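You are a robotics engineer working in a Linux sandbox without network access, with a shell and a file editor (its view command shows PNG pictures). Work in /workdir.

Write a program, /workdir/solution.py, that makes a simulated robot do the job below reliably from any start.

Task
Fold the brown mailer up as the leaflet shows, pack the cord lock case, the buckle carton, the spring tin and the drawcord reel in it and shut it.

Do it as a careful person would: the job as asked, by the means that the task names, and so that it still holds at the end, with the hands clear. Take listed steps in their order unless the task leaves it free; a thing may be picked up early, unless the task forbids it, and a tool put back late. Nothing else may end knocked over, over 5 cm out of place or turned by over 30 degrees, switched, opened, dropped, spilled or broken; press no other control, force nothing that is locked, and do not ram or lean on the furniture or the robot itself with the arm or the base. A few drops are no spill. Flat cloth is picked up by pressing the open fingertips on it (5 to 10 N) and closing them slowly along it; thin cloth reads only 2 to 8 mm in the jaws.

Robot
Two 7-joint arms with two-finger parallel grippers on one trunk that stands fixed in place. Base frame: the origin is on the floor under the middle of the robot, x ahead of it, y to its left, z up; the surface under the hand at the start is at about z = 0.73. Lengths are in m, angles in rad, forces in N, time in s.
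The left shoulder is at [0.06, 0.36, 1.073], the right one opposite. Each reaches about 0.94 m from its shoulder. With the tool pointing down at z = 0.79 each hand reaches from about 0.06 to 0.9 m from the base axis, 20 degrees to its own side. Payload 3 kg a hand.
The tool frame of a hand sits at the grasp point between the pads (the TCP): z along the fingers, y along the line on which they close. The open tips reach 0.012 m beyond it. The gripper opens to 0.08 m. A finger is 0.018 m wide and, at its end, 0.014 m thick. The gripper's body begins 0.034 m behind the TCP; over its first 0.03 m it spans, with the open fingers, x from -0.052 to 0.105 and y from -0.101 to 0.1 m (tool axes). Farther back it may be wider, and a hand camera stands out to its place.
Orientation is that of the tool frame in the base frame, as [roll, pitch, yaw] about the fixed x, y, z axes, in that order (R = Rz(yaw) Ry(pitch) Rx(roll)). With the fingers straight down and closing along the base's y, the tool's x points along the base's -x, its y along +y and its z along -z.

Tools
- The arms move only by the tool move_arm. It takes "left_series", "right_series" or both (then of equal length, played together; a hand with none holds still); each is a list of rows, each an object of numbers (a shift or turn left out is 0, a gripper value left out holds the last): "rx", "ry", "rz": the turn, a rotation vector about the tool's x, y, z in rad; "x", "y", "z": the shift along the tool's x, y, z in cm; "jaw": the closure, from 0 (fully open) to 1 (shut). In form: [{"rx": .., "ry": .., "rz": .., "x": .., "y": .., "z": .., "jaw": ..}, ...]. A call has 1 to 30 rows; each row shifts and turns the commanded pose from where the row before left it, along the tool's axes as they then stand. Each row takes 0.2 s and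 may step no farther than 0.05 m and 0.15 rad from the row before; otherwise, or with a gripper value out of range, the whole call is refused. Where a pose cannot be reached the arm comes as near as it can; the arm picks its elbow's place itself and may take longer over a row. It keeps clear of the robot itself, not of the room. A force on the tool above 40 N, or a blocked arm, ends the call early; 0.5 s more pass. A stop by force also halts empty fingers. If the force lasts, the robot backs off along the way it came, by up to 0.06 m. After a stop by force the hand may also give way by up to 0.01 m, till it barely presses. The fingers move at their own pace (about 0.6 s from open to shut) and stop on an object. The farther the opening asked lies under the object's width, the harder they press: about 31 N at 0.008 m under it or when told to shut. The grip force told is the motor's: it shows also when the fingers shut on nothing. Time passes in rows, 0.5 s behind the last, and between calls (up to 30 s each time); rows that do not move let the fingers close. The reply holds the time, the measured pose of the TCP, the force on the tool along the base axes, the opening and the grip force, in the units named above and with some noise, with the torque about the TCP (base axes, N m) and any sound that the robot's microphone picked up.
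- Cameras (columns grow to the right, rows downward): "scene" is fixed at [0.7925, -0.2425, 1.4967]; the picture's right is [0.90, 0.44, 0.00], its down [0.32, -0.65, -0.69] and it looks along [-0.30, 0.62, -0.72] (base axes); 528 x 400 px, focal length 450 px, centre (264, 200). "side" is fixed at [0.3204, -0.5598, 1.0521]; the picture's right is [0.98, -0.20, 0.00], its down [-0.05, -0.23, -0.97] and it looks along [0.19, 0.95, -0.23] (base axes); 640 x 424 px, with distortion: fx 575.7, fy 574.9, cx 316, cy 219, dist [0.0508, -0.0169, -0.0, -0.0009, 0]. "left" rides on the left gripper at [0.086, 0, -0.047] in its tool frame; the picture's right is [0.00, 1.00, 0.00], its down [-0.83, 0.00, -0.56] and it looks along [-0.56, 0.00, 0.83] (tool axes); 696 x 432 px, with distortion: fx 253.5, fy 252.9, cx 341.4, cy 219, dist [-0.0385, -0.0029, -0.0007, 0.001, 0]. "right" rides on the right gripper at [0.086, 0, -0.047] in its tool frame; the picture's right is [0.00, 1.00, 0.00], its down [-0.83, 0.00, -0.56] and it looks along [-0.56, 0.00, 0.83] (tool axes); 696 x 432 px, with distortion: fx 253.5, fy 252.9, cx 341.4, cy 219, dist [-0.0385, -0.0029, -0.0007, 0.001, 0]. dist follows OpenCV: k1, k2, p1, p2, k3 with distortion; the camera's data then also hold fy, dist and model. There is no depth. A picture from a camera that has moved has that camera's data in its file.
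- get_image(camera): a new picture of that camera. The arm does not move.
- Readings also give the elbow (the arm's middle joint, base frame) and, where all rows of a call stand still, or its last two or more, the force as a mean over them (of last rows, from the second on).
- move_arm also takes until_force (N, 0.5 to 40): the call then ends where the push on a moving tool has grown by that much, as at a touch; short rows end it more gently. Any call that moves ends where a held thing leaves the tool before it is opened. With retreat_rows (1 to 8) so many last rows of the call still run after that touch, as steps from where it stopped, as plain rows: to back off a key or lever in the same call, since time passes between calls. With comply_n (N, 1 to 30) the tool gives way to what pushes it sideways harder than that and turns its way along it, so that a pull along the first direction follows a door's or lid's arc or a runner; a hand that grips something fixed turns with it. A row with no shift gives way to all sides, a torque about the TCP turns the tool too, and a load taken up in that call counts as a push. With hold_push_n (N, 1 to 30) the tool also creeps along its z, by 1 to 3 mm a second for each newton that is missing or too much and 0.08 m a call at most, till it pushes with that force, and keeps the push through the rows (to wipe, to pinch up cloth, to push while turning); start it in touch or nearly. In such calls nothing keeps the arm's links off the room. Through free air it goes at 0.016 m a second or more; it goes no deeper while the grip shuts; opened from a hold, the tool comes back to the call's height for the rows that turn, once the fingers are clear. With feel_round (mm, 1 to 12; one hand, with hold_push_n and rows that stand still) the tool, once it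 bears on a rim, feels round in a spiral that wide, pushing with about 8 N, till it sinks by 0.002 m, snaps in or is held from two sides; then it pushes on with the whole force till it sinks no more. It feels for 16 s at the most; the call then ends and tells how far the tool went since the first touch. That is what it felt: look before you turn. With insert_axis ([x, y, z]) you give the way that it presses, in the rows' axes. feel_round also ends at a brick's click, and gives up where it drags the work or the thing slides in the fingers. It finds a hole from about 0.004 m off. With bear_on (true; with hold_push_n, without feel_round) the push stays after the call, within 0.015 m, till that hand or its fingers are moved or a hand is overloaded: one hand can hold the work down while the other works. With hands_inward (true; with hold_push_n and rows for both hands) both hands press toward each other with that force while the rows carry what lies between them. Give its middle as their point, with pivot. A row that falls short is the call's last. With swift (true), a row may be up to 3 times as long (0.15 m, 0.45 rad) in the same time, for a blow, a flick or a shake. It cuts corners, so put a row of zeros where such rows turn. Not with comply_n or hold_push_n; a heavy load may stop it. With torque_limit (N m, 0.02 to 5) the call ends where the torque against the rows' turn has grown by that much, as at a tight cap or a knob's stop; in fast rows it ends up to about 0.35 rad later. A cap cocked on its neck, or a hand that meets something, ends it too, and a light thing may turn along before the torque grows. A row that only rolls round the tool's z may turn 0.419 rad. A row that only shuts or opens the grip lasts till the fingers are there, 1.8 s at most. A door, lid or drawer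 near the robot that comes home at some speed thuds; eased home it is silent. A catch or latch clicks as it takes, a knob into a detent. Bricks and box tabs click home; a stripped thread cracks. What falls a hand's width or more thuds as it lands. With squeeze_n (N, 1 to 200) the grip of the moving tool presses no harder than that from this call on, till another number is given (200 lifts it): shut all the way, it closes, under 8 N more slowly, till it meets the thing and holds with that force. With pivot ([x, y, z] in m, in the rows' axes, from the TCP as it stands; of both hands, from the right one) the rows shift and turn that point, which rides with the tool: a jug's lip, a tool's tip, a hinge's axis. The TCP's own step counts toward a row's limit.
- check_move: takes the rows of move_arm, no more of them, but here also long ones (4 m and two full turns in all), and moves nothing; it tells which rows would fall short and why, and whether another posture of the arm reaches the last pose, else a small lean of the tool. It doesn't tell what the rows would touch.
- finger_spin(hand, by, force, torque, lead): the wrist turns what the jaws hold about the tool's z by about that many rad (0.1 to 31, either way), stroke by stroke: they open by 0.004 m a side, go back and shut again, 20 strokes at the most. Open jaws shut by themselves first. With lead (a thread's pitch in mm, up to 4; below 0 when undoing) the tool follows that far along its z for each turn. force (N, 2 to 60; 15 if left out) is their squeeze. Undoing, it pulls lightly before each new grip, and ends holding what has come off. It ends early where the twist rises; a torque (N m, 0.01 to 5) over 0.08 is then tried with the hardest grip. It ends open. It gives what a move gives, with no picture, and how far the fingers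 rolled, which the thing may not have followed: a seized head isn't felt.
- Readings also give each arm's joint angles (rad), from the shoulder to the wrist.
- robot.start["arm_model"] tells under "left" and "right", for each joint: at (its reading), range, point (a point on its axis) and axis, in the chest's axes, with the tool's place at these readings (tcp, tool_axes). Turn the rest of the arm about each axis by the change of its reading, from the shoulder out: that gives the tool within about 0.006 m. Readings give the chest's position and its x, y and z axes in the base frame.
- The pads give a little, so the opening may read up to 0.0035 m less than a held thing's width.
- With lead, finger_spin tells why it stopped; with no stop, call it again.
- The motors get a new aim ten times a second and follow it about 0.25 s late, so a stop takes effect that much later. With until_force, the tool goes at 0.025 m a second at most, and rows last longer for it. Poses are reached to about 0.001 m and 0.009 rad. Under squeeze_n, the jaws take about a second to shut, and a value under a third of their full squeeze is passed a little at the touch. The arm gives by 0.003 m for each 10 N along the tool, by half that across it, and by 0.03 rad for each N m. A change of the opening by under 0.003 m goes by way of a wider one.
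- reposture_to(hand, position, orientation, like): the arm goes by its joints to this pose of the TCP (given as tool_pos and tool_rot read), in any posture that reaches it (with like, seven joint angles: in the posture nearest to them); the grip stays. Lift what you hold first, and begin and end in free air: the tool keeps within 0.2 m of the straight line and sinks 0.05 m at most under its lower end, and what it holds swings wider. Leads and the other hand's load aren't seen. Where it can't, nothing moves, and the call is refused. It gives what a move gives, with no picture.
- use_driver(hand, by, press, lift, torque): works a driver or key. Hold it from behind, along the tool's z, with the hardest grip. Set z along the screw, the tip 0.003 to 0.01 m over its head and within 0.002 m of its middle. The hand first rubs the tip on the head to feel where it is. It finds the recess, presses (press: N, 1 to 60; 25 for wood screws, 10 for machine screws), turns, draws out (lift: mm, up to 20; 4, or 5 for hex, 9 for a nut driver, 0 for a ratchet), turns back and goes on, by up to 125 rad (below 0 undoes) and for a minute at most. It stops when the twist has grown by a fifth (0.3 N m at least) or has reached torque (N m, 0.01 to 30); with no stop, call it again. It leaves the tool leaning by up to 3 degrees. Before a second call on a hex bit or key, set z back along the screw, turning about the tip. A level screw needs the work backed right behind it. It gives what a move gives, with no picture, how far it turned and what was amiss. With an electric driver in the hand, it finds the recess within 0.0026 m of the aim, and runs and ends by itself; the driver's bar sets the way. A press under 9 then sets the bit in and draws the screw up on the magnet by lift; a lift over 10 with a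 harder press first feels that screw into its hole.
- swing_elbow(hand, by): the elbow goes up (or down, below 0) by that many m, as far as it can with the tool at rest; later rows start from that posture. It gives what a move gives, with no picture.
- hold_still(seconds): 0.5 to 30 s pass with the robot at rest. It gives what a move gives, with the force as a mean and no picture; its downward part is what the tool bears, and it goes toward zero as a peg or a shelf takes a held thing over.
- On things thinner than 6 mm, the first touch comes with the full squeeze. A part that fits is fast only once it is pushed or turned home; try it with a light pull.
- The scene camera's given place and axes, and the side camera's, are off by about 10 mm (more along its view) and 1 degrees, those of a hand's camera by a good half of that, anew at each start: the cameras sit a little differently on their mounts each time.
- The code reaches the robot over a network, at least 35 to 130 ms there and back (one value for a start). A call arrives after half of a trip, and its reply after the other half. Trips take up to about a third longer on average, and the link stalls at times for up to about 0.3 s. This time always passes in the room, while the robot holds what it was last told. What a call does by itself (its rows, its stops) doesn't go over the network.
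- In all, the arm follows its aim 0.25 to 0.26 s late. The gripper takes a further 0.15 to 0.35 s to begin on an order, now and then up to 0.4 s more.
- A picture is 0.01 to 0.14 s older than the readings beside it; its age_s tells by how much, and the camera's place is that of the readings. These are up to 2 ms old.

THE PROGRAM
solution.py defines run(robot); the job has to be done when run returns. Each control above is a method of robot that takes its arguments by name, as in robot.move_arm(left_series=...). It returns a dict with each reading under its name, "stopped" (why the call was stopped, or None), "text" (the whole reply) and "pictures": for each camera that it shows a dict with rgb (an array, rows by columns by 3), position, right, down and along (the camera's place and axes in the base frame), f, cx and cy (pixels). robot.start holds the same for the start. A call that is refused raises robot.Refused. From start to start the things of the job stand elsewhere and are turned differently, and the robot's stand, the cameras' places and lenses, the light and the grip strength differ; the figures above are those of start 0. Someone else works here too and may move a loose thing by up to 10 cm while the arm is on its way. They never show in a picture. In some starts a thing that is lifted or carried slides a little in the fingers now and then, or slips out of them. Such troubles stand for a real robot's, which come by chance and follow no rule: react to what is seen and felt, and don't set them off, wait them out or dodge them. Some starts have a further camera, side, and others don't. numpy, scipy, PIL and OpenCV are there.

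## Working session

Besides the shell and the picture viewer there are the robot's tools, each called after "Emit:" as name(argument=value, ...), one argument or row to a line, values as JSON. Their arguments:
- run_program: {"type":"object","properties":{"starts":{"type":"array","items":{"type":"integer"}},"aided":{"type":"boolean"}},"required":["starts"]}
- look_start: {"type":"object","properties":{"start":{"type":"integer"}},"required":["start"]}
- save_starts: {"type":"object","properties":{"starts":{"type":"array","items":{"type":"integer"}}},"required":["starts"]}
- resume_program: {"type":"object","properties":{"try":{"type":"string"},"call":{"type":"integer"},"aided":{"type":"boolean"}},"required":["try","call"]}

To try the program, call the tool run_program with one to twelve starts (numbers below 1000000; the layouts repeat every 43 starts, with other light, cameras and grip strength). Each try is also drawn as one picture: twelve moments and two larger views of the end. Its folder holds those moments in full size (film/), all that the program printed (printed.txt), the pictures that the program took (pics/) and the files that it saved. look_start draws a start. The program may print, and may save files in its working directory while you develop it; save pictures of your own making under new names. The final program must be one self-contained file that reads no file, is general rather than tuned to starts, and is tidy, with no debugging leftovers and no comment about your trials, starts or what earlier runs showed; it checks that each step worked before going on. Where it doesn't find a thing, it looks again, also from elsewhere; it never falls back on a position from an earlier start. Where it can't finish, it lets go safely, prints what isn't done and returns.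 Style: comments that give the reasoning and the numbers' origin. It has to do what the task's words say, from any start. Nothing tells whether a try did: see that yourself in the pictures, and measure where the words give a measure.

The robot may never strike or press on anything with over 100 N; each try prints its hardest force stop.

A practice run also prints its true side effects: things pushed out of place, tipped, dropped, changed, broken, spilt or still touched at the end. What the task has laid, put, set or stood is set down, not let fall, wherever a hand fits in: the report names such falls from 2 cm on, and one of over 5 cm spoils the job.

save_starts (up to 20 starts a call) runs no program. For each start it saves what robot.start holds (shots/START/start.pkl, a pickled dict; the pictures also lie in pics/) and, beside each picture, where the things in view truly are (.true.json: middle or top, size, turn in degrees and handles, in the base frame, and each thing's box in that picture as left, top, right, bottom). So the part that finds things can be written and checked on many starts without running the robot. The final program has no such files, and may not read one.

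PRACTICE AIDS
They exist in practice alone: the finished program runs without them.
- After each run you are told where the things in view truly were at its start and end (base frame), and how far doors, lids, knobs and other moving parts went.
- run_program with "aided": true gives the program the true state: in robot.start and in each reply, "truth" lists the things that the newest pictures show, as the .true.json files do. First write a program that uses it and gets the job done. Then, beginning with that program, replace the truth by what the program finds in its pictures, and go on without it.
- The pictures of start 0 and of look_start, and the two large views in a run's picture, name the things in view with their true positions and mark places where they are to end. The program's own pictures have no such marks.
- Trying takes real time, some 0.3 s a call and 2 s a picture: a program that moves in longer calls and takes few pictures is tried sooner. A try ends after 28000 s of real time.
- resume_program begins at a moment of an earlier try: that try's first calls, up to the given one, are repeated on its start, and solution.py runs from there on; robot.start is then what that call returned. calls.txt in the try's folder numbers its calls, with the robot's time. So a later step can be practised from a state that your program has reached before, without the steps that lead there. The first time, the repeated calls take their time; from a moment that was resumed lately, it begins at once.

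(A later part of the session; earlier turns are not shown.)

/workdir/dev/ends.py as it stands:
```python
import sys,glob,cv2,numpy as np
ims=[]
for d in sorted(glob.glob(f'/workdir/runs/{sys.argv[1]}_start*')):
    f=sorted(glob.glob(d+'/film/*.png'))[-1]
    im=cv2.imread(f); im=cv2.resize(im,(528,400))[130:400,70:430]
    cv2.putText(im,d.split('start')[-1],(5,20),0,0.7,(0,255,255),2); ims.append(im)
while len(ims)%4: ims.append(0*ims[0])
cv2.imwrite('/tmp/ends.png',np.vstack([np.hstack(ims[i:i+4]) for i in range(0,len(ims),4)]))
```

```bash
cd /workdir; python3 dev/ends.py 107; sed -n 425,560p src/g_fold.py
```

```text
def corner_grip(x, y, z, opening, turn, tilt=0, roll=0):
    """The jaws aslant across the front corner, given by the outer finger's pad."""
    out, along = rot(Z, -turn) @ X, rot(Z, -turn) @ Y
    return touching(vec(x, y, z), lean(out, tilt) @ lean(-along, roll) @ down(-along), (0, -opening / 2, TIP), opening)


def flap_upright(bot, hand):
    """Waypoints from beside the resting flap till it stands nearly upright, with the hand turning meanwhile."""
    # The ears press the flap down as their walls are set upright. At 14 degrees the fingertips graze the table.
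    angle = bot.state[f'{hand} outer wall']
    angle = 14 if angle < 36 else min(angle - 13, 50)
    # While the hand is low it leans little, so that its camera passes over what stands beside the work.
    ramp = [flap_ramp(a, np.interp(a, [14, 35, 48], [12, 25, 35])) for a in np.linspace(angle, 60, 5)]
    return [moved(ramp[0], 25, 0, 40), moved(ramp[0], 25)] + ramp + [flap_peg(135, 91, 35, 30, -25)]


def wall_angles(hand, *angles):
    return dict(zip((f'{hand} outer wall', f'{hand} wall top', f'{hand} inner wall'), angles))


def is_curled(bot, hand):
    """Whether the flap has been rolled before and has sprung back."""
    return bot.state.get(f'{hand} wall top', 0) + bot.state.get(f'{hand} inner wall', 0) > 48


def push_curled(bot, hand, square_up):
    """The outer finger pushes a curled flap upright; the inner one then comes over its end and presses it down.

    In between, square_up() sets the front and back walls upright. Any sooner, their ears would press the flap flat.
    """
    def grips(*places):
        return on_side(SIDE[hand], [corner_grip(x, ROLLED_AT[hand], z, opening, 0, tilt) for x, z, opening, tilt in places])

    # The jaws come down round the curl, which is 60 mm wide. The hand then tips outward as it pushes, or the
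    # inner finger would meet the flap's end and unroll it.
    outside = 108 + 58 * cos(bot.state[f'{hand} outer wall'])
    upright = grips((outside, 90, 80, 0), (outside, 30, 80, 0), (128, 40, 80, 10), (110, 47, 80, 24), (97, 50, 80, 35))
    over = grips(*[(96, 50, 56, 35)] * 4, (96, 49, 54, 18), (97, 46, 50, 0), (97, 35, 50, 0))
    bot.approach(hand, upright + over)
    bot.go(hand, upright[1:], step=10)
    square_up()
    bot.go(hand, over, step=5, turn=0.06)


def set_front(bot, hand, angle, tilt):
    """Pinches the front wall, if it is not held yet, and presses it down at this angle."""
    if bot.holding.get(hand) != 'front wall':
        way = [front_grip(bot.state['front'], 0, opening, up, 68, tilt) for opening, up in ((50, 100), (None, 50))]
        pinch(bot, hand, on_side(SIDE[hand], way), 'front wall')
    bot.go(hand, on_side(SIDE[hand], [front_grip(angle, -3.5, x=68, tilt=tilt)] * 2), step=2)
    bot.expect({'front': min(angle, 89)})


def seat_wall(bot, hand):
    """Closes the jaws on the doubled wall and presses its top down with the palm till both tabs click home."""
    def both_pads(z, opening, x=90):
        return straddle(x - opening / 2, z, opening, y)

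    def go(way, **options):
        bot.go(hand, on_side(SIDE[hand], way), **options)

    y, bot.clicks, bot.holding[hand] = ROLLED_AT[hand], 0, 'side wall'
    go([straddle(*p, y) for p in ((52, 33, 45), (57, 28, 40), (62, 24, 35), (67, 22, 30), (72, 22, 24), (78, 22, 18))], step=4)
    go([both_pads(20, 14, 88)] * 2, step=6)
    # The wall is three cards thick, 9.4 mm, or up to 20 while its tabs stand on the base. A hard grip would pry its top up.
    bot.grip(hand, 0, squeeze=10)
    if bot.width(hand) > 26:
        raise Trouble(f'the {hand} inner wall is jammed')
    if bot.width(hand) < 6:
        bot.expect(wall_angles(hand, 18, 30, 0))
        raise Trouble(f'the {hand} flap has slipped past the finger')
    if bot.holding[OTHER[hand]] != 'front wall':
        # The front ear props the wall's top up unless the front wall is upright. The back ear is now
        # clamped in the doubled wall, so the other hand is free to change over.
        bot.expect({**wall_angles(hand, 90, 85, 95), 'front': 83, 'back': 87, 'lid': 3})
        try:
            set_front(bot, OTHER[hand], 90, 27)
        except (Trouble, bot.robot.Refused):
            bot.release(OTHER[hand])
            set_front(bot, OTHER[hand], 90, 21)
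    # The tabs slip into their slots only while the wall is held loosely.
    for light in (9, 7, 4):
        bot.grip(hand, light)
        go([both_pads(12, light)], step=3)
        go([both_pads(9, light)] * 2, step=3)
        go([both_pads(9, 14)] * 3)
        go([straddle(70, 9, 30, y)] * 2 + [straddle(70, 25, 30, y)])
        if bot.clicks >= 2:
            break
        go([both_pads(20, 14, 88)] * 2, step=6)
        bot.grip(hand, 0)
    bot.park(OTHER[hand])
    bot.release(hand)
    bot.rise(hand)
    # Where clicks were missed, the look has to tell.
    if bot.clicks < 2:
        bot.check(hand, wall_angles(hand, (90, 80, 100), (86, 60, 120), (94, 60, 130)))
    bot.settle({**wall_angles(hand, 90, 88, 92), f'{hand} front ear': 90, f'{hand} back ear': 90})
    bot.look([hand])


def roll_wall(bot, hand, fold):
    """Lets fold() put the flap over the ears, then seats it. Let go of too soon, a flap springs back curled."""
    try:
        fold(bot)
        seat_wall(bot, hand)
    except Trouble:
        if is_curled(bot, hand):
            bot.expect({**wall_angles(hand, 42, 52, 62), **({'front': 68, 'back': 70} if hand == 'right' else {})})
        raise


def fold_right_flap(bot):
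    """The ears fit under the wall's top only if the front and back walls stand upright. The left hand sets the
    back wall so; the right catches the front wall with its outer finger while the inner one folds the flap over."""
    up = flap_upright(bot, 'right') + [flap_peg(*p) for p in ((128, 93, 35, 60, -25), (120, 94, 32, 90, -28),
                                                              (107, 95, 26, 110, -30), (95, 96, 18, 125, -34))]
    catch = [corner_grip(120, -78, 76, 56, 55, 20, 4)] + [
        corner_grip(*p, 66, 70, 23, 12) for p in ((110, -90, 68), (100, -92, 58), (92, -90, 49), (92, -74, 49), (92, -54.5, 49))]
    fold = [corner_grip(*p) for p in ((93, -54, 48, 64, 60, 18, 12), (94, -53.5, 47, 60, 50, 11, 12), (95, -52.5, 43, 56, 43, 4, 8))]
    square = [corner_grip(*p) for p in ((97, -53, 42, 54, 25), (98, -50, 42, 52, 10), (98, -40, 40, 50, 0), (97, -22, 35, 50, 0))]
    hold_lid(bot, 'left')
    bot.approach('right', up + catch + fold + square)
    bot.go('right', up[1:] + catch[:2], step=11)
    # Sent 6 mm too low, the left hand presses with 10 to 16 N.
    bot.go('left', [lid_grip('left', 92, -6, bend=-1)], step=8)
    if bot.force('left')[2] < 6:
        bot.go('right', catch[:1] + up[:3:-1], step=20)
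        raise Trouble('the lid has slid in the jaws')
    bot.go('right', catch[2:], step=8)
    bot.expect(wall_angles('right', 90, 90, 30))
    bot.go('right', fold, step=5, turn=0.08)
    bot.go('right', square, step=6, turn=0.1)
```

View /tmp/ends.png

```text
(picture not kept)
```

```bash
cd /workdir; cat src/h_run.py; sed -n 1,40p src/a_geo.py; python3 - <<'P'
import ast,re
s=open('solution.py').read(); t=ast.parse(s)
names=set()
for n in ast.walk(t):
    if isinstance(n,(ast.FunctionDef,ast.ClassDef)): names.add(n.name)
for n in t.body:
    if isinstance(n,ast.Assign):
        for x in ast.walk(n):
            if isinstance(x,ast.Name) and isinstance(x.ctx,ast.Store): names.add(x.id)
    if isinstance(n,(ast.Import,ast.ImportFrom)):
        for a in n.names: names.add(a.asname or a.name)
print([k for k in names if len(re.findall(r'\b'+k+r'\b',s))<2])
print(max(len(l) for l in s.split('\n')))
P
```

```text
# ---------------------------------------------------------------- the job

STEPS = [('finding the things', survey),
         ('making room', make_room),
         ('raising the front wall', raise_front),
         ('bending the back crease', tip_up_base),
         ('raising the back wall', raise_back),
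         ('folding in the left ears', lambda bot: prepare_side(bot, 'left')),
         ('folding in the right ears', lambda bot: prepare_side(bot, 'right')),
         ('rolling in the right wall', roll_right),
         ('rolling in the left wall', roll_left),
         *[(f'packing the {name}', lambda bot, name=name: pack(bot, name)) for name in PACKING],
         ('bending the tuck', bend_tuck),
         ('bending the left wing', lambda bot: bend_wing(bot, 'left')),
         ('bending the right wing', lambda bot: bend_wing(bot, 'right')),
         ('shutting the lid', shut_lid)]
ATTEMPTS = 8


def achieve(bot, name, step):
    """Tries a step till its checks pass; before each new attempt the hands let go and the mailer is found anew."""
    bot.leeway = 20
    for attempt in range(ATTEMPTS):
        try:
            if attempt and bot.place:
                bot.look_from_both_sides()
            step(bot)
            return True
        except (Trouble, bot.robot.Refused) as trouble:
            print(f'{name}: {trouble}')
            bot.let_go()
            if isinstance(trouble, OutOfReach):
                bot.leeway = 7
    return False


def run(robot):
    bot = Bot(robot)
    for number, (name, step) in enumerate(STEPS):
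        if not achieve(bot, name, step):
            print('Not done:', ', '.join(name for name, _ in STEPS[number:]))
            return
    print('The mailer is folded, packed and shut.')
import re
from contextlib import suppress

import cv2
import numpy as np
from scipy.spatial.transform import Rotation

# ---------------------------------------------------------------- geometry
# Lengths are in mm and angles in degrees; only the robot's calls use m and rad.
# A pose is (position, rotation matrix); a waypoint may add the jaws' opening.

X, Y, Z = np.eye(3)
TABLE = 730.0


class Trouble(Exception):
    """A step's check failed; the step is let go of and tried again."""


class OutOfReach(Trouble):
    """No posture follows the way; it may help to set the mailer more exactly in its place."""


def vec(*parts):
    return np.array(parts, float)


def sin(angle):
    return np.sin(np.radians(angle))


def cos(angle):
    return np.cos(np.radians(angle))


def wrap(angle):
    return (angle + 180) % 360 - 180


def unit(v):
['run']
140
```

Emit:
run_program(
  starts=[296,297,298,299,300,301,302,303,304,305,307,308],
)

```text
start 296: the program ran to its end; ended at 730 s after 388 calls; force stops 0; side effects: none; picture: runs/108_start296/film.png
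truly, at the start (base frame, m): brown mailer middle [0.539, 0.151, 0.731], turned 162.0 degrees; cord lock case middle [0.525, 0.417, 0.741], turned 23.0 degrees; brown mailer inside top [0.538, 0.148, 0.733], turned 162.0 degrees; buckle carton middle [0.518, 0.508, 0.74], turned -37.0 degrees; spring tin middle [0.635, 0.416, 0.74], turned 22.0 degrees; drawcord reel middle [0.628, 0.304, 0.74], turned 55.0 degrees; brown mailer back wall middle [0.513, 0.071, 0.731], turned to -0.0 degrees (shut 90.0, open 0.0); brown mailer lid middle [0.486, -0.007, 0.731], turned to -0.0 degrees (shut 90.0, open 0.0); brown mailer right lid wing middle [0.388, 0.025, 0.731], turned to 0.0 degrees (shut 90.0, open 0.0); brown mailer right back ear middle [0.405, 0.109, 0.731], turned to 0.0 degrees (shut 90.0, open 0.0); brown mailer tuck flap middle [0.461, -0.082, 0.731], turned to -0.0 degrees (shut 90.0, open 0.0); brown mailer right front ear middle [0.457, 0.267, 0.731], turned to -0.0 degrees (shut 90.0, open 0.0); brown mailer left lid wing middle [0.584, -0.041, 0.731], turned to 0.0 degrees (shut 90.0, open 0.0); brown mailer left back ear middle [0.621, 0.036, 0.731], turned to 0.0 degrees (shut 90.0, open 0.0); brown mailer right outer wall middle [0.423, 0.19, 0.731], turned to -0.0 degrees (shut 90.0, open 0.0); brown mailer right wall top middle [0.392, 0.201, 0.731], turned to -0.0 degrees (shut 90.0, open 0.0)
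truly, at the end (base frame, m): brown mailer middle [0.481, 0.082, 0.731], turned -90.0 degrees; cord lock case middle [0.51, 0.102, 0.744], turned 90.0 degrees; brown mailer inside top [0.485, 0.082, 0.733], turned -90.0 degrees; buckle carton middle [0.462, 0.042, 0.743], turned -89.0 degrees; spring tin middle [0.508, 0.038, 0.743], turned 87.0 degrees; drawcord reel middle [0.457, 0.114, 0.743], turned -5.0 degrees; brown mailer left wall top middle [0.481, 0.172, 0.789], turned to 94.9 degrees (shut 90.0, open 0.0); brown mailer right wall top middle [0.482, -0.008, 0.789], turned to 92.1 degrees (shut 90.0, open 0.0); brown mailer left lid wing middle [0.486, 0.163, 0.768], turned to 93.9 degrees (shut 90.0, open 0.0); brown mailer right lid wing middle [0.486, 0.001, 0.768], turned to 93.9 degrees (shut 90.0, open 0.0); brown mailer left outer wall middle [0.481, 0.175, 0.761], turned to 89.5 degrees (shut 90.0, open 0.0); brown mailer right outer wall middle [0.482, -0.012, 0.761], turned to 89.5 degrees (shut 90.0, open 0.0); brown mailer left inner wall middle [0.481, 0.169, 0.76], turned to 85.3 degrees (shut 90.0, open 0.0); brown mailer left back ear middle [0.514, 0.172, 0.761], turned to 89.5 degrees (shut 90.0, open 0.0); brown mailer right inner wall middle [0.482, -0.004, 0.761], turned to 87.2 degrees (shut 90.0, open 0.0); brown mailer left front ear middle [0.449, 0.172, 0.76], turned to 89.5 degrees (shut 90.0, open 0.0)
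truly, parts that move: brown mailer back wall turns from 90 (shut) to 0 (open) degrees: -0 at the start, -0.1 to 91.3 on the way, 86.4 at the end; brown mailer lid turns from 90 (shut) to 0 (open) degrees: -0 at the start, -1.4 to 94.4 on the way, 94.3 at the end; brown mailer right lid wing turns from 90 (shut) to 0 (open) degrees: 0 at the start, -1.5 to 172 on the way, 93.9 at the end; brown mailer right back ear turns from 90 (shut) to 0 (open) degrees: 0 at the start, 0 to 145.7 on the way, 89.5 at the end; brown mailer tuck flap turns from 90 (shut) to 0 (open) degrees: -0 at the start, -1.9 to 106.6 on the way, 84.7 at the end; brown mailer right front ear turns from 90 (shut) to 0 (open) degrees: -0 at the start, -0 to 93.8 on the way, 89.5 at the end; brown mailer left lid wing turns from 90 (shut) to 0 (open) degrees: 0 at the start, -1.6 to 172 on the way, 93.9 at the end; brown mailer left back ear turns from 90 (shut) to 0 (open) degrees: 0 at the start, 0 to 148.2 on the way, 89.5 at the end
The mailer is folded, packed and shut.

start 297: the program ran to its end; ended at 775 s after 412 calls; force stops 0; side effects: none; picture: runs/108_start297/film.png
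truly, at the start (base frame, m): brown mailer middle [0.427, 0.137, 0.731], turned -32.0 degrees; cord lock case middle [0.359, 0.392, 0.741], turned -159.0 degrees; brown mailer inside top [0.429, 0.14, 0.733], turned -32.0 degrees; buckle carton middle [0.52, 0.576, 0.74], turned 30.0 degrees; spring tin middle [0.609, 0.483, 0.74], turned 53.0 degrees; drawcord reel middle [0.486, 0.461, 0.74], turned 30.0 degrees; brown mailer right outer wall middle [0.531, 0.072, 0.731], turned to -0.0 degrees (shut 90.0, open 0.0); brown mailer right front ear middle [0.481, 0.006, 0.731], turned to -0.0 degrees (shut 90.0, open 0.0); brown mailer right wall top middle [0.559, 0.055, 0.731], turned to 0.0 degrees (shut 90.0, open 0.0); brown mailer front wall middle [0.383, 0.065, 0.731], turned to 0.0 degrees (shut 90.0, open 0.0); brown mailer right back ear middle [0.568, 0.147, 0.731], turned to 0.0 degrees (shut 90.0, open 0.0); brown mailer back wall middle [0.472, 0.209, 0.731], turned to -0.0 degrees (shut 90.0, open 0.0); brown mailer right inner wall middle [0.586, 0.038, 0.731], turned to 0.0 degrees (shut 90.0, open 0.0); brown mailer left lid wing middle [0.428, 0.334, 0.731], turned to 0.0 degrees (shut 90.0, open 0.0); brown mailer right lid wing middle [0.604, 0.225, 0.731], turned to 0.0 degrees (shut 90.0, open 0.0); brown mailer left outer wall middle [0.323, 0.201, 0.731], turned to -0.0 degrees (shut 90.0, open 0.0)
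truly, at the end (base frame, m): brown mailer middle [0.484, 0.136, 0.731], turned -88.0 degrees; cord lock case middle [0.51, 0.157, 0.744], turned -88.0 degrees; brown mailer inside top [0.488, 0.136, 0.733], turned -88.0 degrees; buckle carton middle [0.461, 0.097, 0.743], turned -88.0 degrees; spring tin middle [0.51, 0.095, 0.743], turned 92.0 degrees; drawcord reel middle [0.458, 0.17, 0.743], turned 32.0 degrees; brown mailer left wall top middle [0.481, 0.226, 0.789], turned to 94.9 degrees (shut 90.0, open 0.0); brown mailer right wall top middle [0.486, 0.046, 0.79], turned to 81.0 degrees (shut 90.0, open 0.0); brown mailer left lid wing middle [0.486, 0.217, 0.768], turned to 92.5 degrees (shut 90.0, open 0.0); brown mailer left outer wall middle [0.481, 0.23, 0.761], turned to 89.6 degrees (shut 90.0, open 0.0); brown mailer left inner wall middle [0.481, 0.223, 0.76], turned to 85.3 degrees (shut 90.0, open 0.0); brown mailer left back ear middle [0.514, 0.227, 0.76], turned to 89.5 degrees (shut 90.0, open 0.0); brown mailer right lid wing middle [0.49, 0.056, 0.768], turned to 93.3 degrees (shut 90.0, open 0.0); brown mailer left front ear middle [0.45, 0.226, 0.76], turned to 89.5 degrees (shut 90.0, open 0.0); brown mailer right outer wall middle [0.486, 0.043, 0.761], turned to 89.6 degrees (shut 90.0, open 0.0); brown mailer right inner wall middle [0.486, 0.05, 0.762], turned to 98.2 degrees (shut 90.0, open 0.0)
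truly, parts that move: brown mailer right outer wall turns from 90 (shut) to 0 (open) degrees: -0 at the start, -0.5 to 92.5 on the way, 89.6 at the end; brown mailer right front ear turns from 90 (shut) to 0 (open) degrees: -0 at the start, -0.2 to 95.2 on the way, 89.5 at the end; brown mailer right wall top turns from 90 (shut) to 0 (open) degrees: 0 at the start, -0.5 to 96.3 on the way, 81 at the end; brown mailer front wall turns from 90 (shut) to 0 (open) degrees: 0 at the start, 0 to 123.9 on the way, 89 at the end; brown mailer right back ear turns from 90 (shut) to 0 (open) degrees: 0 at the start, 0 to 146.8 on the way, 89.5 at the end; brown mailer back wall turns from 90 (shut) to 0 (open) degrees: -0 at the start, -0.1 to 91.3 on the way, 86.8 at the end; brown mailer right inner wall turns from 90 (shut) to 0 (open) degrees: 0 at the start, 0 to 110.2 on the way, 98.2 at the end; brown mailer left lid wing turns from 90 (shut) to 0 (open) degrees: 0 at the start, -1.5 to 172 on the way, 92.5 at the end
folding in the right ears: the right outer wall stands at 4 degrees
The mailer is folded, packed and shut.

start 298: the program ran to its end; ended at 761 s after 399 calls; force stops 0; side effects: none; picture: runs/108_start298/film.png
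truly, at the start (base frame, m): brown mailer middle [0.438, 0.076, 0.731], turned 142.0 degrees; cord lock case middle [0.627, 0.276, 0.741], turned 48.0 degrees; brown mailer inside top [0.436, 0.073, 0.733], turned 142.0 degrees; buckle carton middle [0.448, 0.331, 0.74], turned 109.0 degrees; spring tin middle [0.658, 0.4, 0.74], turned -91.0 degrees; drawcord reel middle [0.734, 0.387, 0.74], turned 91.0 degrees; brown mailer left front ear middle [0.58, 0.073, 0.731], turned to -0.0 degrees (shut 90.0, open 0.0); brown mailer left outer wall middle [0.536, 0.002, 0.731], turned to -0.0 degrees (shut 90.0, open 0.0); brown mailer left wall top middle [0.561, -0.018, 0.731], turned to 0.0 degrees (shut 90.0, open 0.0); brown mailer left inner wall middle [0.586, -0.037, 0.731], turned to 0.0 degrees (shut 90.0, open 0.0); brown mailer left back ear middle [0.478, -0.059, 0.731], turned to 0.0 degrees (shut 90.0, open 0.0); brown mailer front wall middle [0.49, 0.143, 0.731], turned to 0.0 degrees (shut 90.0, open 0.0); brown mailer back wall middle [0.387, 0.009, 0.731], turned to -0.0 degrees (shut 90.0, open 0.0); brown mailer left lid wing middle [0.418, -0.12, 0.731], turned to 0.0 degrees (shut 90.0, open 0.0); brown mailer right front ear middle [0.398, 0.212, 0.731], turned to -0.0 degrees (shut 90.0, open 0.0); brown mailer lid middle [0.336, -0.056, 0.731], turned to -0.0 degrees (shut 90.0, open 0.0)
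truly, at the end (base frame, m): brown mailer middle [0.481, 0.036, 0.731], turned -88.0 degrees; cord lock case middle [0.51, 0.059, 0.744], turned 93.0 degrees; brown mailer inside top [0.485, 0.036, 0.733], turned -88.0 degrees; buckle carton middle [0.46, -0.005, 0.743], turned -88.0 degrees; spring tin middle [0.509, -0.009, 0.743], turned -2.0 degrees; drawcord reel middle [0.455, 0.067, 0.743], turned 99.0 degrees; brown mailer left wall top middle [0.478, 0.126, 0.789], turned to 93.6 degrees (shut 90.0, open 0.0); brown mailer right wall top middle [0.485, -0.054, 0.79], turned to 84.7 degrees (shut 90.0, open 0.0); brown mailer left lid wing middle [0.483, 0.117, 0.767], turned to 94.0 degrees (shut 90.0, open 0.0); brown mailer left outer wall middle [0.478, 0.13, 0.761], turned to 89.5 degrees (shut 90.0, open 0.0); brown mailer right lid wing middle [0.489, -0.044, 0.767], turned to 94.4 degrees (shut 90.0, open 0.0); brown mailer right outer wall middle [0.485, -0.057, 0.761], turned to 89.5 degrees (shut 90.0, open 0.0); brown mailer left back ear middle [0.511, 0.128, 0.761], turned to 89.5 degrees (shut 90.0, open 0.0); brown mailer left inner wall middle [0.478, 0.123, 0.761], turned to 85.7 degrees (shut 90.0, open 0.0); brown mailer right inner wall middle [0.484, -0.05, 0.762], turned to 94.5 degrees (shut 90.0, open 0.0); brown mailer left front ear middle [0.446, 0.125, 0.76], turned to 89.5 degrees (shut 90.0, open 0.0)
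truly, parts that move: brown mailer left front ear turns from 90 (shut) to 0 (open) degrees: -0 at the start, -0.2 to 90.1 on the way, 89.5 at the end; brown mailer left outer wall turns from 90 (shut) to 0 (open) degrees: -0 at the start, -0.2 to 90.5 on the way, 89.5 at the end; brown mailer left wall top turns from 90 (shut) to 0 (open) degrees: 0 at the start, 0 to 94.6 on the way, 93.6 at the end; brown mailer left inner wall turns from 90 (shut) to 0 (open) degrees: 0 at the start, 0 to 108.5 on the way, 85.7 at the end; brown mailer left back ear turns from 90 (shut) to 0 (open) degrees: 0 at the start, 0 to 148 on the way, 89.5 at the end; brown mailer front wall turns from 90 (shut) to 0 (open) degrees: 0 at the start, 0 to 124.3 on the way, 89 at the end; brown mailer back wall turns from 90 (shut) to 0 (open) degrees: -0 at the start, -0.2 to 91.3 on the way, 86.2 at the end; brown mailer left lid wing turns from 90 (shut) to 0 (open) degrees: 0 at the start, -1.3 to 172 on the way, 94 at the end
packing the spring tin: stopped in row 3 (left hand): the held thing left the tool; the commanded pose is now the measured one
The mailer is folded, packed and shut.

start 299: the program ran to its end; ended at 731 s after 364 calls; force stops 0; side effects: none; picture: runs/108_start299/film.png
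truly, at the start (base frame, m): brown mailer middle [0.463, 0.125, 0.731], turned 144.0 degrees; cord lock case middle [0.532, 0.396, 0.741], turned 33.0 degrees; brown mailer inside top [0.461, 0.121, 0.733], turned 144.0 degrees; buckle carton middle [0.669, 0.379, 0.74], turned -20.0 degrees; spring tin middle [0.634, 0.509, 0.74], turned 148.0 degrees; drawcord reel middle [0.37, 0.343, 0.74], turned 13.0 degrees; brown mailer back wall middle [0.414, 0.056, 0.731], turned to -0.0 degrees (shut 90.0, open 0.0); brown mailer left outer wall middle [0.563, 0.053, 0.731], turned to -0.0 degrees (shut 90.0, open 0.0); brown mailer left back ear middle [0.508, -0.01, 0.731], turned to 0.0 degrees (shut 90.0, open 0.0); brown mailer left wall top middle [0.589, 0.034, 0.731], turned to 0.0 degrees (shut 90.0, open 0.0); brown mailer front wall middle [0.513, 0.193, 0.731], turned to 0.0 degrees (shut 90.0, open 0.0); brown mailer left front ear middle [0.605, 0.126, 0.731], turned to -0.0 degrees (shut 90.0, open 0.0); brown mailer lid middle [0.366, -0.012, 0.731], turned to -0.0 degrees (shut 90.0, open 0.0); brown mailer left inner wall middle [0.615, 0.016, 0.731], turned to 0.0 degrees (shut 90.0, open 0.0); brown mailer left lid wing middle [0.449, -0.072, 0.731], turned to 0.0 degrees (shut 90.0, open 0.0); brown mailer right back ear middle [0.322, 0.124, 0.731], turned to 0.0 degrees (shut 90.0, open 0.0)
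truly, at the end (base frame, m): brown mailer middle [0.479, 0.083, 0.731], turned -90.0 degrees; cord lock case middle [0.509, 0.107, 0.744], turned 90.0 degrees; brown mailer inside top [0.483, 0.083, 0.733], turned -90.0 degrees; buckle carton middle [0.459, 0.042, 0.743], turned 90.0 degrees; spring tin middle [0.507, 0.042, 0.743], turned 91.0 degrees; drawcord reel middle [0.455, 0.116, 0.743], turned 44.0 degrees; brown mailer left wall top middle [0.479, 0.173, 0.79], turned to 87.8 degrees (shut 90.0, open 0.0); brown mailer right wall top middle [0.479, -0.007, 0.789], turned to 93.4 degrees (shut 90.0, open 0.0); brown mailer left lid wing middle [0.484, 0.163, 0.768], turned to 95.1 degrees (shut 90.0, open 0.0); brown mailer right lid wing middle [0.484, 0.003, 0.768], turned to 94.0 degrees (shut 90.0, open 0.0); brown mailer left outer wall middle [0.479, 0.177, 0.761], turned to 89.5 degrees (shut 90.0, open 0.0); brown mailer right outer wall middle [0.479, -0.011, 0.761], turned to 89.5 degrees (shut 90.0, open 0.0); brown mailer left inner wall middle [0.479, 0.169, 0.761], turned to 91.4 degrees (shut 90.0, open 0.0); brown mailer left back ear middle [0.512, 0.173, 0.761], turned to 89.4 degrees (shut 90.0, open 0.0); brown mailer right inner wall middle [0.479, -0.003, 0.761], turned to 85.9 degrees (shut 90.0, open 0.0); brown mailer right back ear middle [0.512, -0.007, 0.761], turned to 89.4 degrees (shut 90.0, open 0.0)
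truly, parts that move: brown mailer back wall turns from 90 (shut) to 0 (open) degrees: -0 at the start, -0.2 to 91.3 on the way, 85.9 at the end; brown mailer left outer wall turns from 90 (shut) to 0 (open) degrees: -0 at the start, -0 to 90.4 on the way, 89.5 at the end; brown mailer left back ear turns from 90 (shut) to 0 (open) degrees: 0 at the start, 0 to 145.4 on the way, 89.4 at the end; brown mailer left wall top turns from 90 (shut) to 0 (open) degrees: 0 at the start, 0 to 89.5 on the way, 87.8 at the end; brown mailer front wall turns from 90 (shut) to 0 (open) degrees: 0 at the start, 0 to 124.7 on the way, 89.4 at the end; brown mailer left front ear turns from 90 (shut) to 0 (open) degrees: -0 at the start, -0.3 to 90 on the way, 89.5 at the end; brown mailer lid turns from 90 (shut) to 0 (open) degrees: -0 at the start, -1.1 to 94.6 on the way, 94.6 at the end; brown mailer left inner wall turns from 90 (shut) to 0 (open) degrees: 0 at the start, 0 to 109 on the way, 91.4 at the end
The mailer is folded, packed and shut.

start 300: the program ran to its end; ended at 775 s after 416 calls; force stops 0; side effects: none; picture: runs/108_start300/film.png
truly, at the start (base frame, m): brown mailer middle [0.49, 0.055, 0.731], turned -160.0 degrees; cord lock case middle [0.631, 0.285, 0.741], turned 51.0 degrees; brown mailer inside top [0.491, 0.051, 0.733], turned -160.0 degrees; buckle carton middle [0.333, 0.331, 0.74], turned -141.0 degrees; spring tin middle [0.338, 0.249, 0.74], turned -127.0 degrees; drawcord reel middle [0.577, 0.503, 0.74], turned 104.0 degrees; brown mailer back wall middle [0.519, -0.025, 0.731], turned to -0.0 degrees (shut 90.0, open 0.0); brown mailer left back ear middle [0.626, 0.016, 0.731], turned to 0.0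 degrees (shut 90.0, open 0.0); brown mailer lid middle [0.548, -0.102, 0.731], turned to -0.0 degrees (shut 90.0, open 0.0); brown mailer left lid wing middle [0.645, -0.068, 0.731], turned to 0.0 degrees (shut 90.0, open 0.0); brown mailer left outer wall middle [0.605, 0.097, 0.731], turned to -0.0 degrees (shut 90.0, open 0.0); brown mailer left wall top middle [0.635, 0.108, 0.731], turned to 0.0 degrees (shut 90.0, open 0.0); brown mailer right back ear middle [0.411, -0.062, 0.731], turned to 0.0 degrees (shut 90.0, open 0.0); brown mailer right lid wing middle [0.451, -0.138, 0.731], turned to 0.0 degrees (shut 90.0, open 0.0); brown mailer tuck flap middle [0.575, -0.177, 0.731], turned to -0.0 degrees (shut 90.0, open 0.0); brown mailer left inner wall middle [0.665, 0.119, 0.731], turned to 0.0 degrees (shut 90.0, open 0.0)
truly, at the end (base frame, m): brown mailer middle [0.493, 0.035, 0.731], turned -89.0 degrees; cord lock case middle [0.52, 0.057, 0.744], turned 91.0 degrees; brown mailer inside top [0.497, 0.036, 0.733], turned -89.0 degrees; buckle carton middle [0.472, -0.005, 0.743], turned -89.0 degrees; spring tin middle [0.52, -0.005, 0.743], turned 148.0 degrees; drawcord reel middle [0.465, 0.068, 0.743], turned 61.0 degrees; brown mailer left wall top middle [0.49, 0.126, 0.79], turned to 87.4 degrees (shut 90.0, open 0.0); brown mailer right wall top middle [0.495, -0.055, 0.79], turned to 82.0 degrees (shut 90.0, open 0.0); brown mailer left lid wing middle [0.494, 0.117, 0.768], turned to 92.6 degrees (shut 90.0, open 0.0); brown mailer left outer wall middle [0.49, 0.129, 0.761], turned to 89.5 degrees (shut 90.0, open 0.0); brown mailer right lid wing middle [0.498, -0.045, 0.768], turned to 94.5 degrees (shut 90.0, open 0.0); brown mailer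 left inner wall middle [0.491, 0.122, 0.761], turned to 91.9 degrees (shut 90.0, open 0.0); brown mailer left front ear middle [0.459, 0.125, 0.759], turned to 89.5 degrees (shut 90.0, open 0.0); brown mailer right outer wall middle [0.495, -0.058, 0.761], turned to 89.6 degrees (shut 90.0, open 0.0); brown mailer left back ear middle [0.523, 0.126, 0.76], turned to 89.5 degrees (shut 90.0, open 0.0); brown mailer right inner wall middle [0.495, -0.051, 0.762], turned to 97.2 degrees (shut 90.0, open 0.0)
truly, parts that move: brown mailer back wall turns from 90 (shut) to 0 (open) degrees: -0 at the start, -0.1 to 91.3 on the way, 88 at the end; brown mailer left back ear turns from 90 (shut) to 0 (open) degrees: 0 at the start, 0 to 146.1 on the way, 89.5 at the end; brown mailer lid turns from 90 (shut) to 0 (open) degrees: -0 at the start, -0 to 92.3 on the way, 92.3 at the end; brown mailer left lid wing turns from 90 (shut) to 0 (open) degrees: 0 at the start, -1.4 to 172 on the way, 92.6 at the end; brown mailer left outer wall turns from 90 (shut) to 0 (open) degrees: -0 at the start, -0 to 90.4 on the way, 89.5 at the end; brown mailer left wall top turns from 90 (shut) to 0 (open) degrees: 0 at the start, -0.3 to 92 on the way, 87.4 at the end; brown mailer right back ear turns from 90 (shut) to 0 (open) degrees: 0 at the start, 0 to 142.6 on the way, 89.5 at the end; brown mailer right lid wing turns from 90 (shut) to 0 (open) degrees: 0 at the start, -2.1 to 172 on the way, 94.5 at the end
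folding in the right ears: the right outer wall stands at 2 degrees
The mailer is folded, packed and shut.

start 301: the program ran to its end; ended at 841 s after 430 calls; force stops 0; side effects: none; picture: runs/108_start301/film.png
truly, at the start (base frame, m): brown mailer middle [0.448, 0.131, 0.731], turned -64.0 degrees; cord lock case middle [0.448, 0.426, 0.741], turned 75.0 degrees; brown mailer inside top [0.451, 0.133, 0.733], turned -64.0 degrees; buckle carton middle [0.6, 0.409, 0.74], turned -19.0 degrees; spring tin middle [0.742, 0.546, 0.74], turned 11.0 degrees; drawcord reel middle [0.36, 0.527, 0.74], turned 147.0 degrees; brown mailer right outer wall middle [0.501, 0.021, 0.731], turned to -0.0 degrees (shut 90.0, open 0.0); brown mailer right back ear middle [0.572, 0.065, 0.731], turned to 0.0 degrees (shut 90.0, open 0.0); brown mailer right wall top middle [0.515, -0.008, 0.731], turned to 0.0 degrees (shut 90.0, open 0.0); brown mailer back wall middle [0.524, 0.168, 0.731], turned to -0.0 degrees (shut 90.0, open 0.0); brown mailer right front ear middle [0.422, -0.008, 0.731], turned to -0.0 degrees (shut 90.0, open 0.0); brown mailer front wall middle [0.372, 0.095, 0.731], turned to 0.0 degrees (shut 90.0, open 0.0); brown mailer right inner wall middle [0.529, -0.037, 0.731], turned to 0.0 degrees (shut 90.0, open 0.0); brown mailer left inner wall middle [0.366, 0.299, 0.731], turned to 0.0 degrees (shut 90.0, open 0.0); brown mailer right lid wing middle [0.644, 0.112, 0.731], turned to 0.0 degrees (shut 90.0, open 0.0); brown mailer lid middle [0.598, 0.204, 0.731], turned to -0.0 degrees (shut 90.0, open 0.0)
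truly, at the end (base frame, m): brown mailer middle [0.482, 0.147, 0.732], turned -88.0 degrees; cord lock case middle [0.508, 0.169, 0.744], turned -87.0 degrees; brown mailer inside top [0.486, 0.147, 0.733], turned -88.0 degrees; buckle carton middle [0.46, 0.105, 0.743], turned 93.0 degrees; spring tin middle [0.513, 0.101, 0.743], turned -77.0 degrees; drawcord reel middle [0.457, 0.179, 0.744], turned 179.0 degrees; brown mailer left wall top middle [0.479, 0.237, 0.789], turned to 95.0 degrees (shut 90.0, open 0.0); brown mailer right wall top middle [0.486, 0.057, 0.79], turned to 83.1 degrees (shut 90.0, open 0.0); brown mailer left lid wing middle [0.483, 0.228, 0.766], turned to 93.5 degrees (shut 90.0, open 0.0); brown mailer left outer wall middle [0.479, 0.24, 0.761], turned to 89.6 degrees (shut 90.0, open 0.0); brown mailer left inner wall middle [0.479, 0.234, 0.76], turned to 85.3 degrees (shut 90.0, open 0.0); brown mailer left back ear middle [0.511, 0.238, 0.76], turned to 89.5 degrees (shut 90.0, open 0.0); brown mailer left front ear middle [0.447, 0.236, 0.759], turned to 89.5 degrees (shut 90.0, open 0.0); liner ring middle [0.475, -0.165, 0.75], turned -90.0 degrees; brown mailer right outer wall middle [0.486, 0.053, 0.761], turned to 89.5 degrees (shut 90.0, open 0.0); brown mailer right lid wing middle [0.489, 0.067, 0.766], turned to 96.1 degrees (shut 90.0, open 0.0)
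truly, parts that move: brown mailer right outer wall turns from 90 (shut) to 0 (open) degrees: -0 at the start, -0 to 93.2 on the way, 89.5 at the end; brown mailer right back ear turns from 90 (shut) to 0 (open) degrees: 0 at the start, 0 to 142.3 on the way, 89.5 at the end; brown mailer right wall top turns from 90 (shut) to 0 (open) degrees: 0 at the start, -0.5 to 97.5 on the way, 83.1 at the end; brown mailer back wall turns from 90 (shut) to 0 (open) degrees: -0 at the start, -0.1 to 91.3 on the way, 87.9 at the end; brown mailer right front ear turns from 90 (shut) to 0 (open) degrees: -0 at the start, -0 to 96.9 on the way, 89.5 at the end; brown mailer front wall turns from 90 (shut) to 0 (open) degrees: 0 at the start, 0 to 124.4 on the way, 89.2 at the end; brown mailer right inner wall turns from 90 (shut) to 0 (open) degrees: 0 at the start, 0 to 111.3 on the way, 96.2 at the end; brown mailer left inner wall turns from 90 (shut) to 0 (open) degrees: 0 at the start, 0 to 111.3 on the way, 85.3 at the end
packing the cord lock case: stopped in row 14 (left hand): the held thing left the tool; the commanded pose is now the measured one
packing the cord lock case: stopped in row 10 (left hand): the held thing left the tool; the commanded pose is now the measured one
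packing the cord lock case: the cord lock case is no longer there
The mailer is folded, packed and shut.

start 302: the program ran to its end; ended at 775 s after 413 calls; force stops 0; side effects: none; picture: runs/108_start302/film.png
truly, at the start (base frame, m): brown mailer middle [0.407, 0.123, 0.731], turned -76.0 degrees; cord lock case middle [0.71, 0.515, 0.741], turned -104.0 degrees; brown mailer inside top [0.411, 0.124, 0.733], turned -76.0 degrees; buckle carton middle [0.647, 0.332, 0.74], turned 173.0 degrees; spring tin middle [0.52, 0.343, 0.74], turned -155.0 degrees; drawcord reel middle [0.427, 0.523, 0.74], turned 56.0 degrees; brown mailer lid middle [0.569, 0.165, 0.731], turned to -0.0 degrees (shut 90.0, open 0.0); brown mailer right lid wing middle [0.596, 0.065, 0.731], turned to 0.0 degrees (shut 90.0, open 0.0); brown mailer back wall middle [0.489, 0.144, 0.731], turned to -0.0 degrees (shut 90.0, open 0.0); brown mailer right back ear middle [0.516, 0.033, 0.731], turned to 0.0 degrees (shut 90.0, open 0.0); brown mailer tuck flap middle [0.646, 0.185, 0.731], turned to -0.0 degrees (shut 90.0, open 0.0); brown mailer right outer wall middle [0.438, 0.004, 0.731], turned to -0.0 degrees (shut 90.0, open 0.0); brown mailer left lid wing middle [0.544, 0.265, 0.731], turned to 0.0 degrees (shut 90.0, open 0.0); brown mailer left back ear middle [0.459, 0.255, 0.731], turned to 0.0 degrees (shut 90.0, open 0.0); brown mailer right wall top middle [0.446, -0.027, 0.731], turned to 0.0 degrees (shut 90.0, open 0.0); brown mailer right inner wall middle [0.454, -0.058, 0.731], turned to 0.0 degrees (shut 90.0, open 0.0)
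truly, at the end (base frame, m): brown mailer middle [0.48, 0.085, 0.731], turned -89.0 degrees; cord lock case middle [0.508, 0.107, 0.744], turned 91.0 degrees; brown mailer inside top [0.484, 0.085, 0.733], turned -89.0 degrees; buckle carton middle [0.458, 0.044, 0.743], turned -89.0 degrees; spring tin middle [0.507, 0.04, 0.743], turned -95.0 degrees; drawcord reel middle [0.456, 0.116, 0.743], turned -33.0 degrees; brown mailer left wall top middle [0.479, 0.175, 0.79], turned to 88.7 degrees (shut 90.0, open 0.0); brown mailer right wall top middle [0.481, -0.005, 0.789], turned to 93.1 degrees (shut 90.0, open 0.0); brown mailer left lid wing middle [0.479, 0.166, 0.768], turned to 92.9 degrees (shut 90.0, open 0.0); brown mailer left outer wall middle [0.479, 0.179, 0.761], turned to 89.5 degrees (shut 90.0, open 0.0); brown mailer right lid wing middle [0.481, 0.004, 0.768], turned to 93.1 degrees (shut 90.0, open 0.0); brown mailer left inner wall middle [0.479, 0.171, 0.761], turned to 90.6 degrees (shut 90.0, open 0.0); brown mailer right outer wall middle [0.481, -0.008, 0.761], turned to 89.5 degrees (shut 90.0, open 0.0); brown mailer left front ear middle [0.447, 0.175, 0.76], turned to 89.5 degrees (shut 90.0, open 0.0); brown mailer left back ear middle [0.51, 0.176, 0.759], turned to 89.5 degrees (shut 90.0, open 0.0); brown mailer right inner wall middle [0.481, -0.001, 0.761], turned to 86.2 degrees (shut 90.0, open 0.0)
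truly, parts that move: brown mailer lid turns from 90 (shut) to 0 (open) degrees: -0 at the start, -0.5 to 89.3 on the way, 89.3 at the end; brown mailer right lid wing turns from 90 (shut) to 0 (open) degrees: 0 at the start, -1.7 to 172 on the way, 93.1 at the end; brown mailer back wall turns from 90 (shut) to 0 (open) degrees: -0 at the start, -0 to 91.3 on the way, 90.8 at the end; brown mailer right back ear turns from 90 (shut) to 0 (open) degrees: 0 at the start, 0 to 146.6 on the way, 89.5 at the end; brown mailer tuck flap turns from 90 (shut) to 0 (open) degrees: -0 at the start, -1.8 to 111.5 on the way, 90.2 at the end; brown mailer right outer wall turns from 90 (shut) to 0 (open) degrees: -0 at the start, -0.3 to 93.9 on the way, 89.5 at the end; brown mailer left lid wing turns from 90 (shut) to 0 (open) degrees: 0 at the start, -1.5 to 172 on the way, 92.9 at the end; brown mailer left back ear turns from 90 (shut) to 0 (open) degrees: 0 at the start, 0 to 149.1 on the way, 89.5 at the end
folding in the right ears: the right outer wall stands at 1 degrees
packing the buckle carton: the buckle carton is not in the jaws
The mailer is folded, packed and shut.

start 303: the program ran to its end; ended at 761 s after 403 calls; force stops 0; side effects: none; picture: runs/108_start303/film.png
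truly, at the start (base frame, m): brown mailer middle [0.51, 0.026, 0.731], turned -126.0 degrees; cord lock case middle [0.656, 0.27, 0.741], turned 107.0 degrees; brown mailer inside top [0.513, 0.024, 0.733], turned -126.0 degrees; buckle carton middle [0.695, 0.405, 0.74], turned 92.0 degrees; spring tin middle [0.697, 0.487, 0.74], turned -139.0 degrees; drawcord reel middle [0.482, 0.315, 0.74], turned 57.0 degrees; brown mailer back wall middle [0.578, -0.024, 0.731], turned to -0.0 degrees (shut 90.0, open 0.0); brown mailer lid middle [0.645, -0.072, 0.731], turned to -0.0 degrees (shut 90.0, open 0.0); brown mailer left back ear middle [0.644, 0.07, 0.731], turned to 0.0 degrees (shut 90.0, open 0.0); brown mailer left lid wing middle [0.707, 0.011, 0.731], turned to 0.0 degrees (shut 90.0, open 0.0); brown mailer right back ear middle [0.51, -0.115, 0.731], turned to 0.0 degrees (shut 90.0, open 0.0); brown mailer right lid wing middle [0.585, -0.156, 0.731], turned to 0.0 degrees (shut 90.0, open 0.0); brown mailer left outer wall middle [0.582, 0.125, 0.731], turned to -0.0 degrees (shut 90.0, open 0.0); brown mailer tuck flap middle [0.709, -0.119, 0.731], turned to -0.0 degrees (shut 90.0, open 0.0); brown mailer left wall top middle [0.601, 0.151, 0.731], turned to 0.0 degrees (shut 90.0, open 0.0); brown mailer right outer wall middle [0.438, -0.073, 0.731], turned to -0.0 degrees (shut 90.0, open 0.0)
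truly, at the end (base frame, m): brown mailer middle [0.487, 0.038, 0.731], turned -90.0 degrees; cord lock case middle [0.518, 0.059, 0.744], turned 90.0 degrees; brown mailer inside top [0.491, 0.038, 0.733], turned -90.0 degrees; buckle carton middle [0.467, -0.003, 0.743], turned 90.0 degrees; spring tin middle [0.515, -0.005, 0.743], turned -73.0 degrees; drawcord reel middle [0.465, 0.071, 0.743], turned 57.0 degrees; brown mailer left wall top middle [0.487, 0.128, 0.79], turned to 86.8 degrees (shut 90.0, open 0.0); brown mailer right wall top middle [0.487, -0.052, 0.789], turned to 93.8 degrees (shut 90.0, open 0.0); brown mailer left lid wing middle [0.487, 0.119, 0.768], turned to 92.9 degrees (shut 90.0, open 0.0); brown mailer left outer wall middle [0.487, 0.131, 0.761], turned to 89.5 degrees (shut 90.0, open 0.0); brown mailer left inner wall middle [0.487, 0.124, 0.761], turned to 92.5 degrees (shut 90.0, open 0.0); brown mailer left front ear middle [0.455, 0.128, 0.76], turned to 89.5 degrees (shut 90.0, open 0.0); brown mailer right lid wing middle [0.487, -0.043, 0.768], turned to 94.2 degrees (shut 90.0, open 0.0); brown mailer right outer wall middle [0.487, -0.056, 0.761], turned to 89.5 degrees (shut 90.0, open 0.0); brown mailer left back ear middle [0.518, 0.128, 0.759], turned to 89.5 degrees (shut 90.0, open 0.0); brown mailer right front ear middle [0.455, -0.052, 0.76], turned to 89.5 degrees (shut 90.0, open 0.0)
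truly, parts that move: brown mailer back wall turns from 90 (shut) to 0 (open) degrees: -0 at the start, -0 to 91.3 on the way, 91.3 at the end; brown mailer lid turns from 90 (shut) to 0 (open) degrees: -0 at the start, -2.6 to 89.1 on the way, 89 at the end; brown mailer left back ear turns from 90 (shut) to 0 (open) degrees: 0 at the start, -0.1 to 148.7 on the way, 89.5 at the end; brown mailer left lid wing turns from 90 (shut) to 0 (open) degrees: 0 at the start, -1.4 to 172 on the way, 92.9 at the end; brown mailer right back ear turns from 90 (shut) to 0 (open) degrees: 0 at the start, 0 to 148.1 on the way, 89.5 at the end; brown mailer right lid wing turns from 90 (shut) to 0 (open) degrees: 0 at the start, -0.5 to 172 on the way, 94.2 at the end; brown mailer left outer wall turns from 90 (shut) to 0 (open) degrees: -0 at the start, -0 to 90.5 on the way, 89.5 at the end; brown mailer tuck flap turns from 90 (shut) to 0 (open) degrees: -0 at the start, -1.4 to 119 on the way, 90.3 at the end
making room: stopped in row 4 (left hand): the held thing left the tool; the commanded pose is now the measured one
making room: it found no way there; nothing moved
The mailer is folded, packed and shut.

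start 304: the program ran to its end; ended at 806 s after 411 calls; force stops 0; side effects: none; picture: runs/108_start304/film.png
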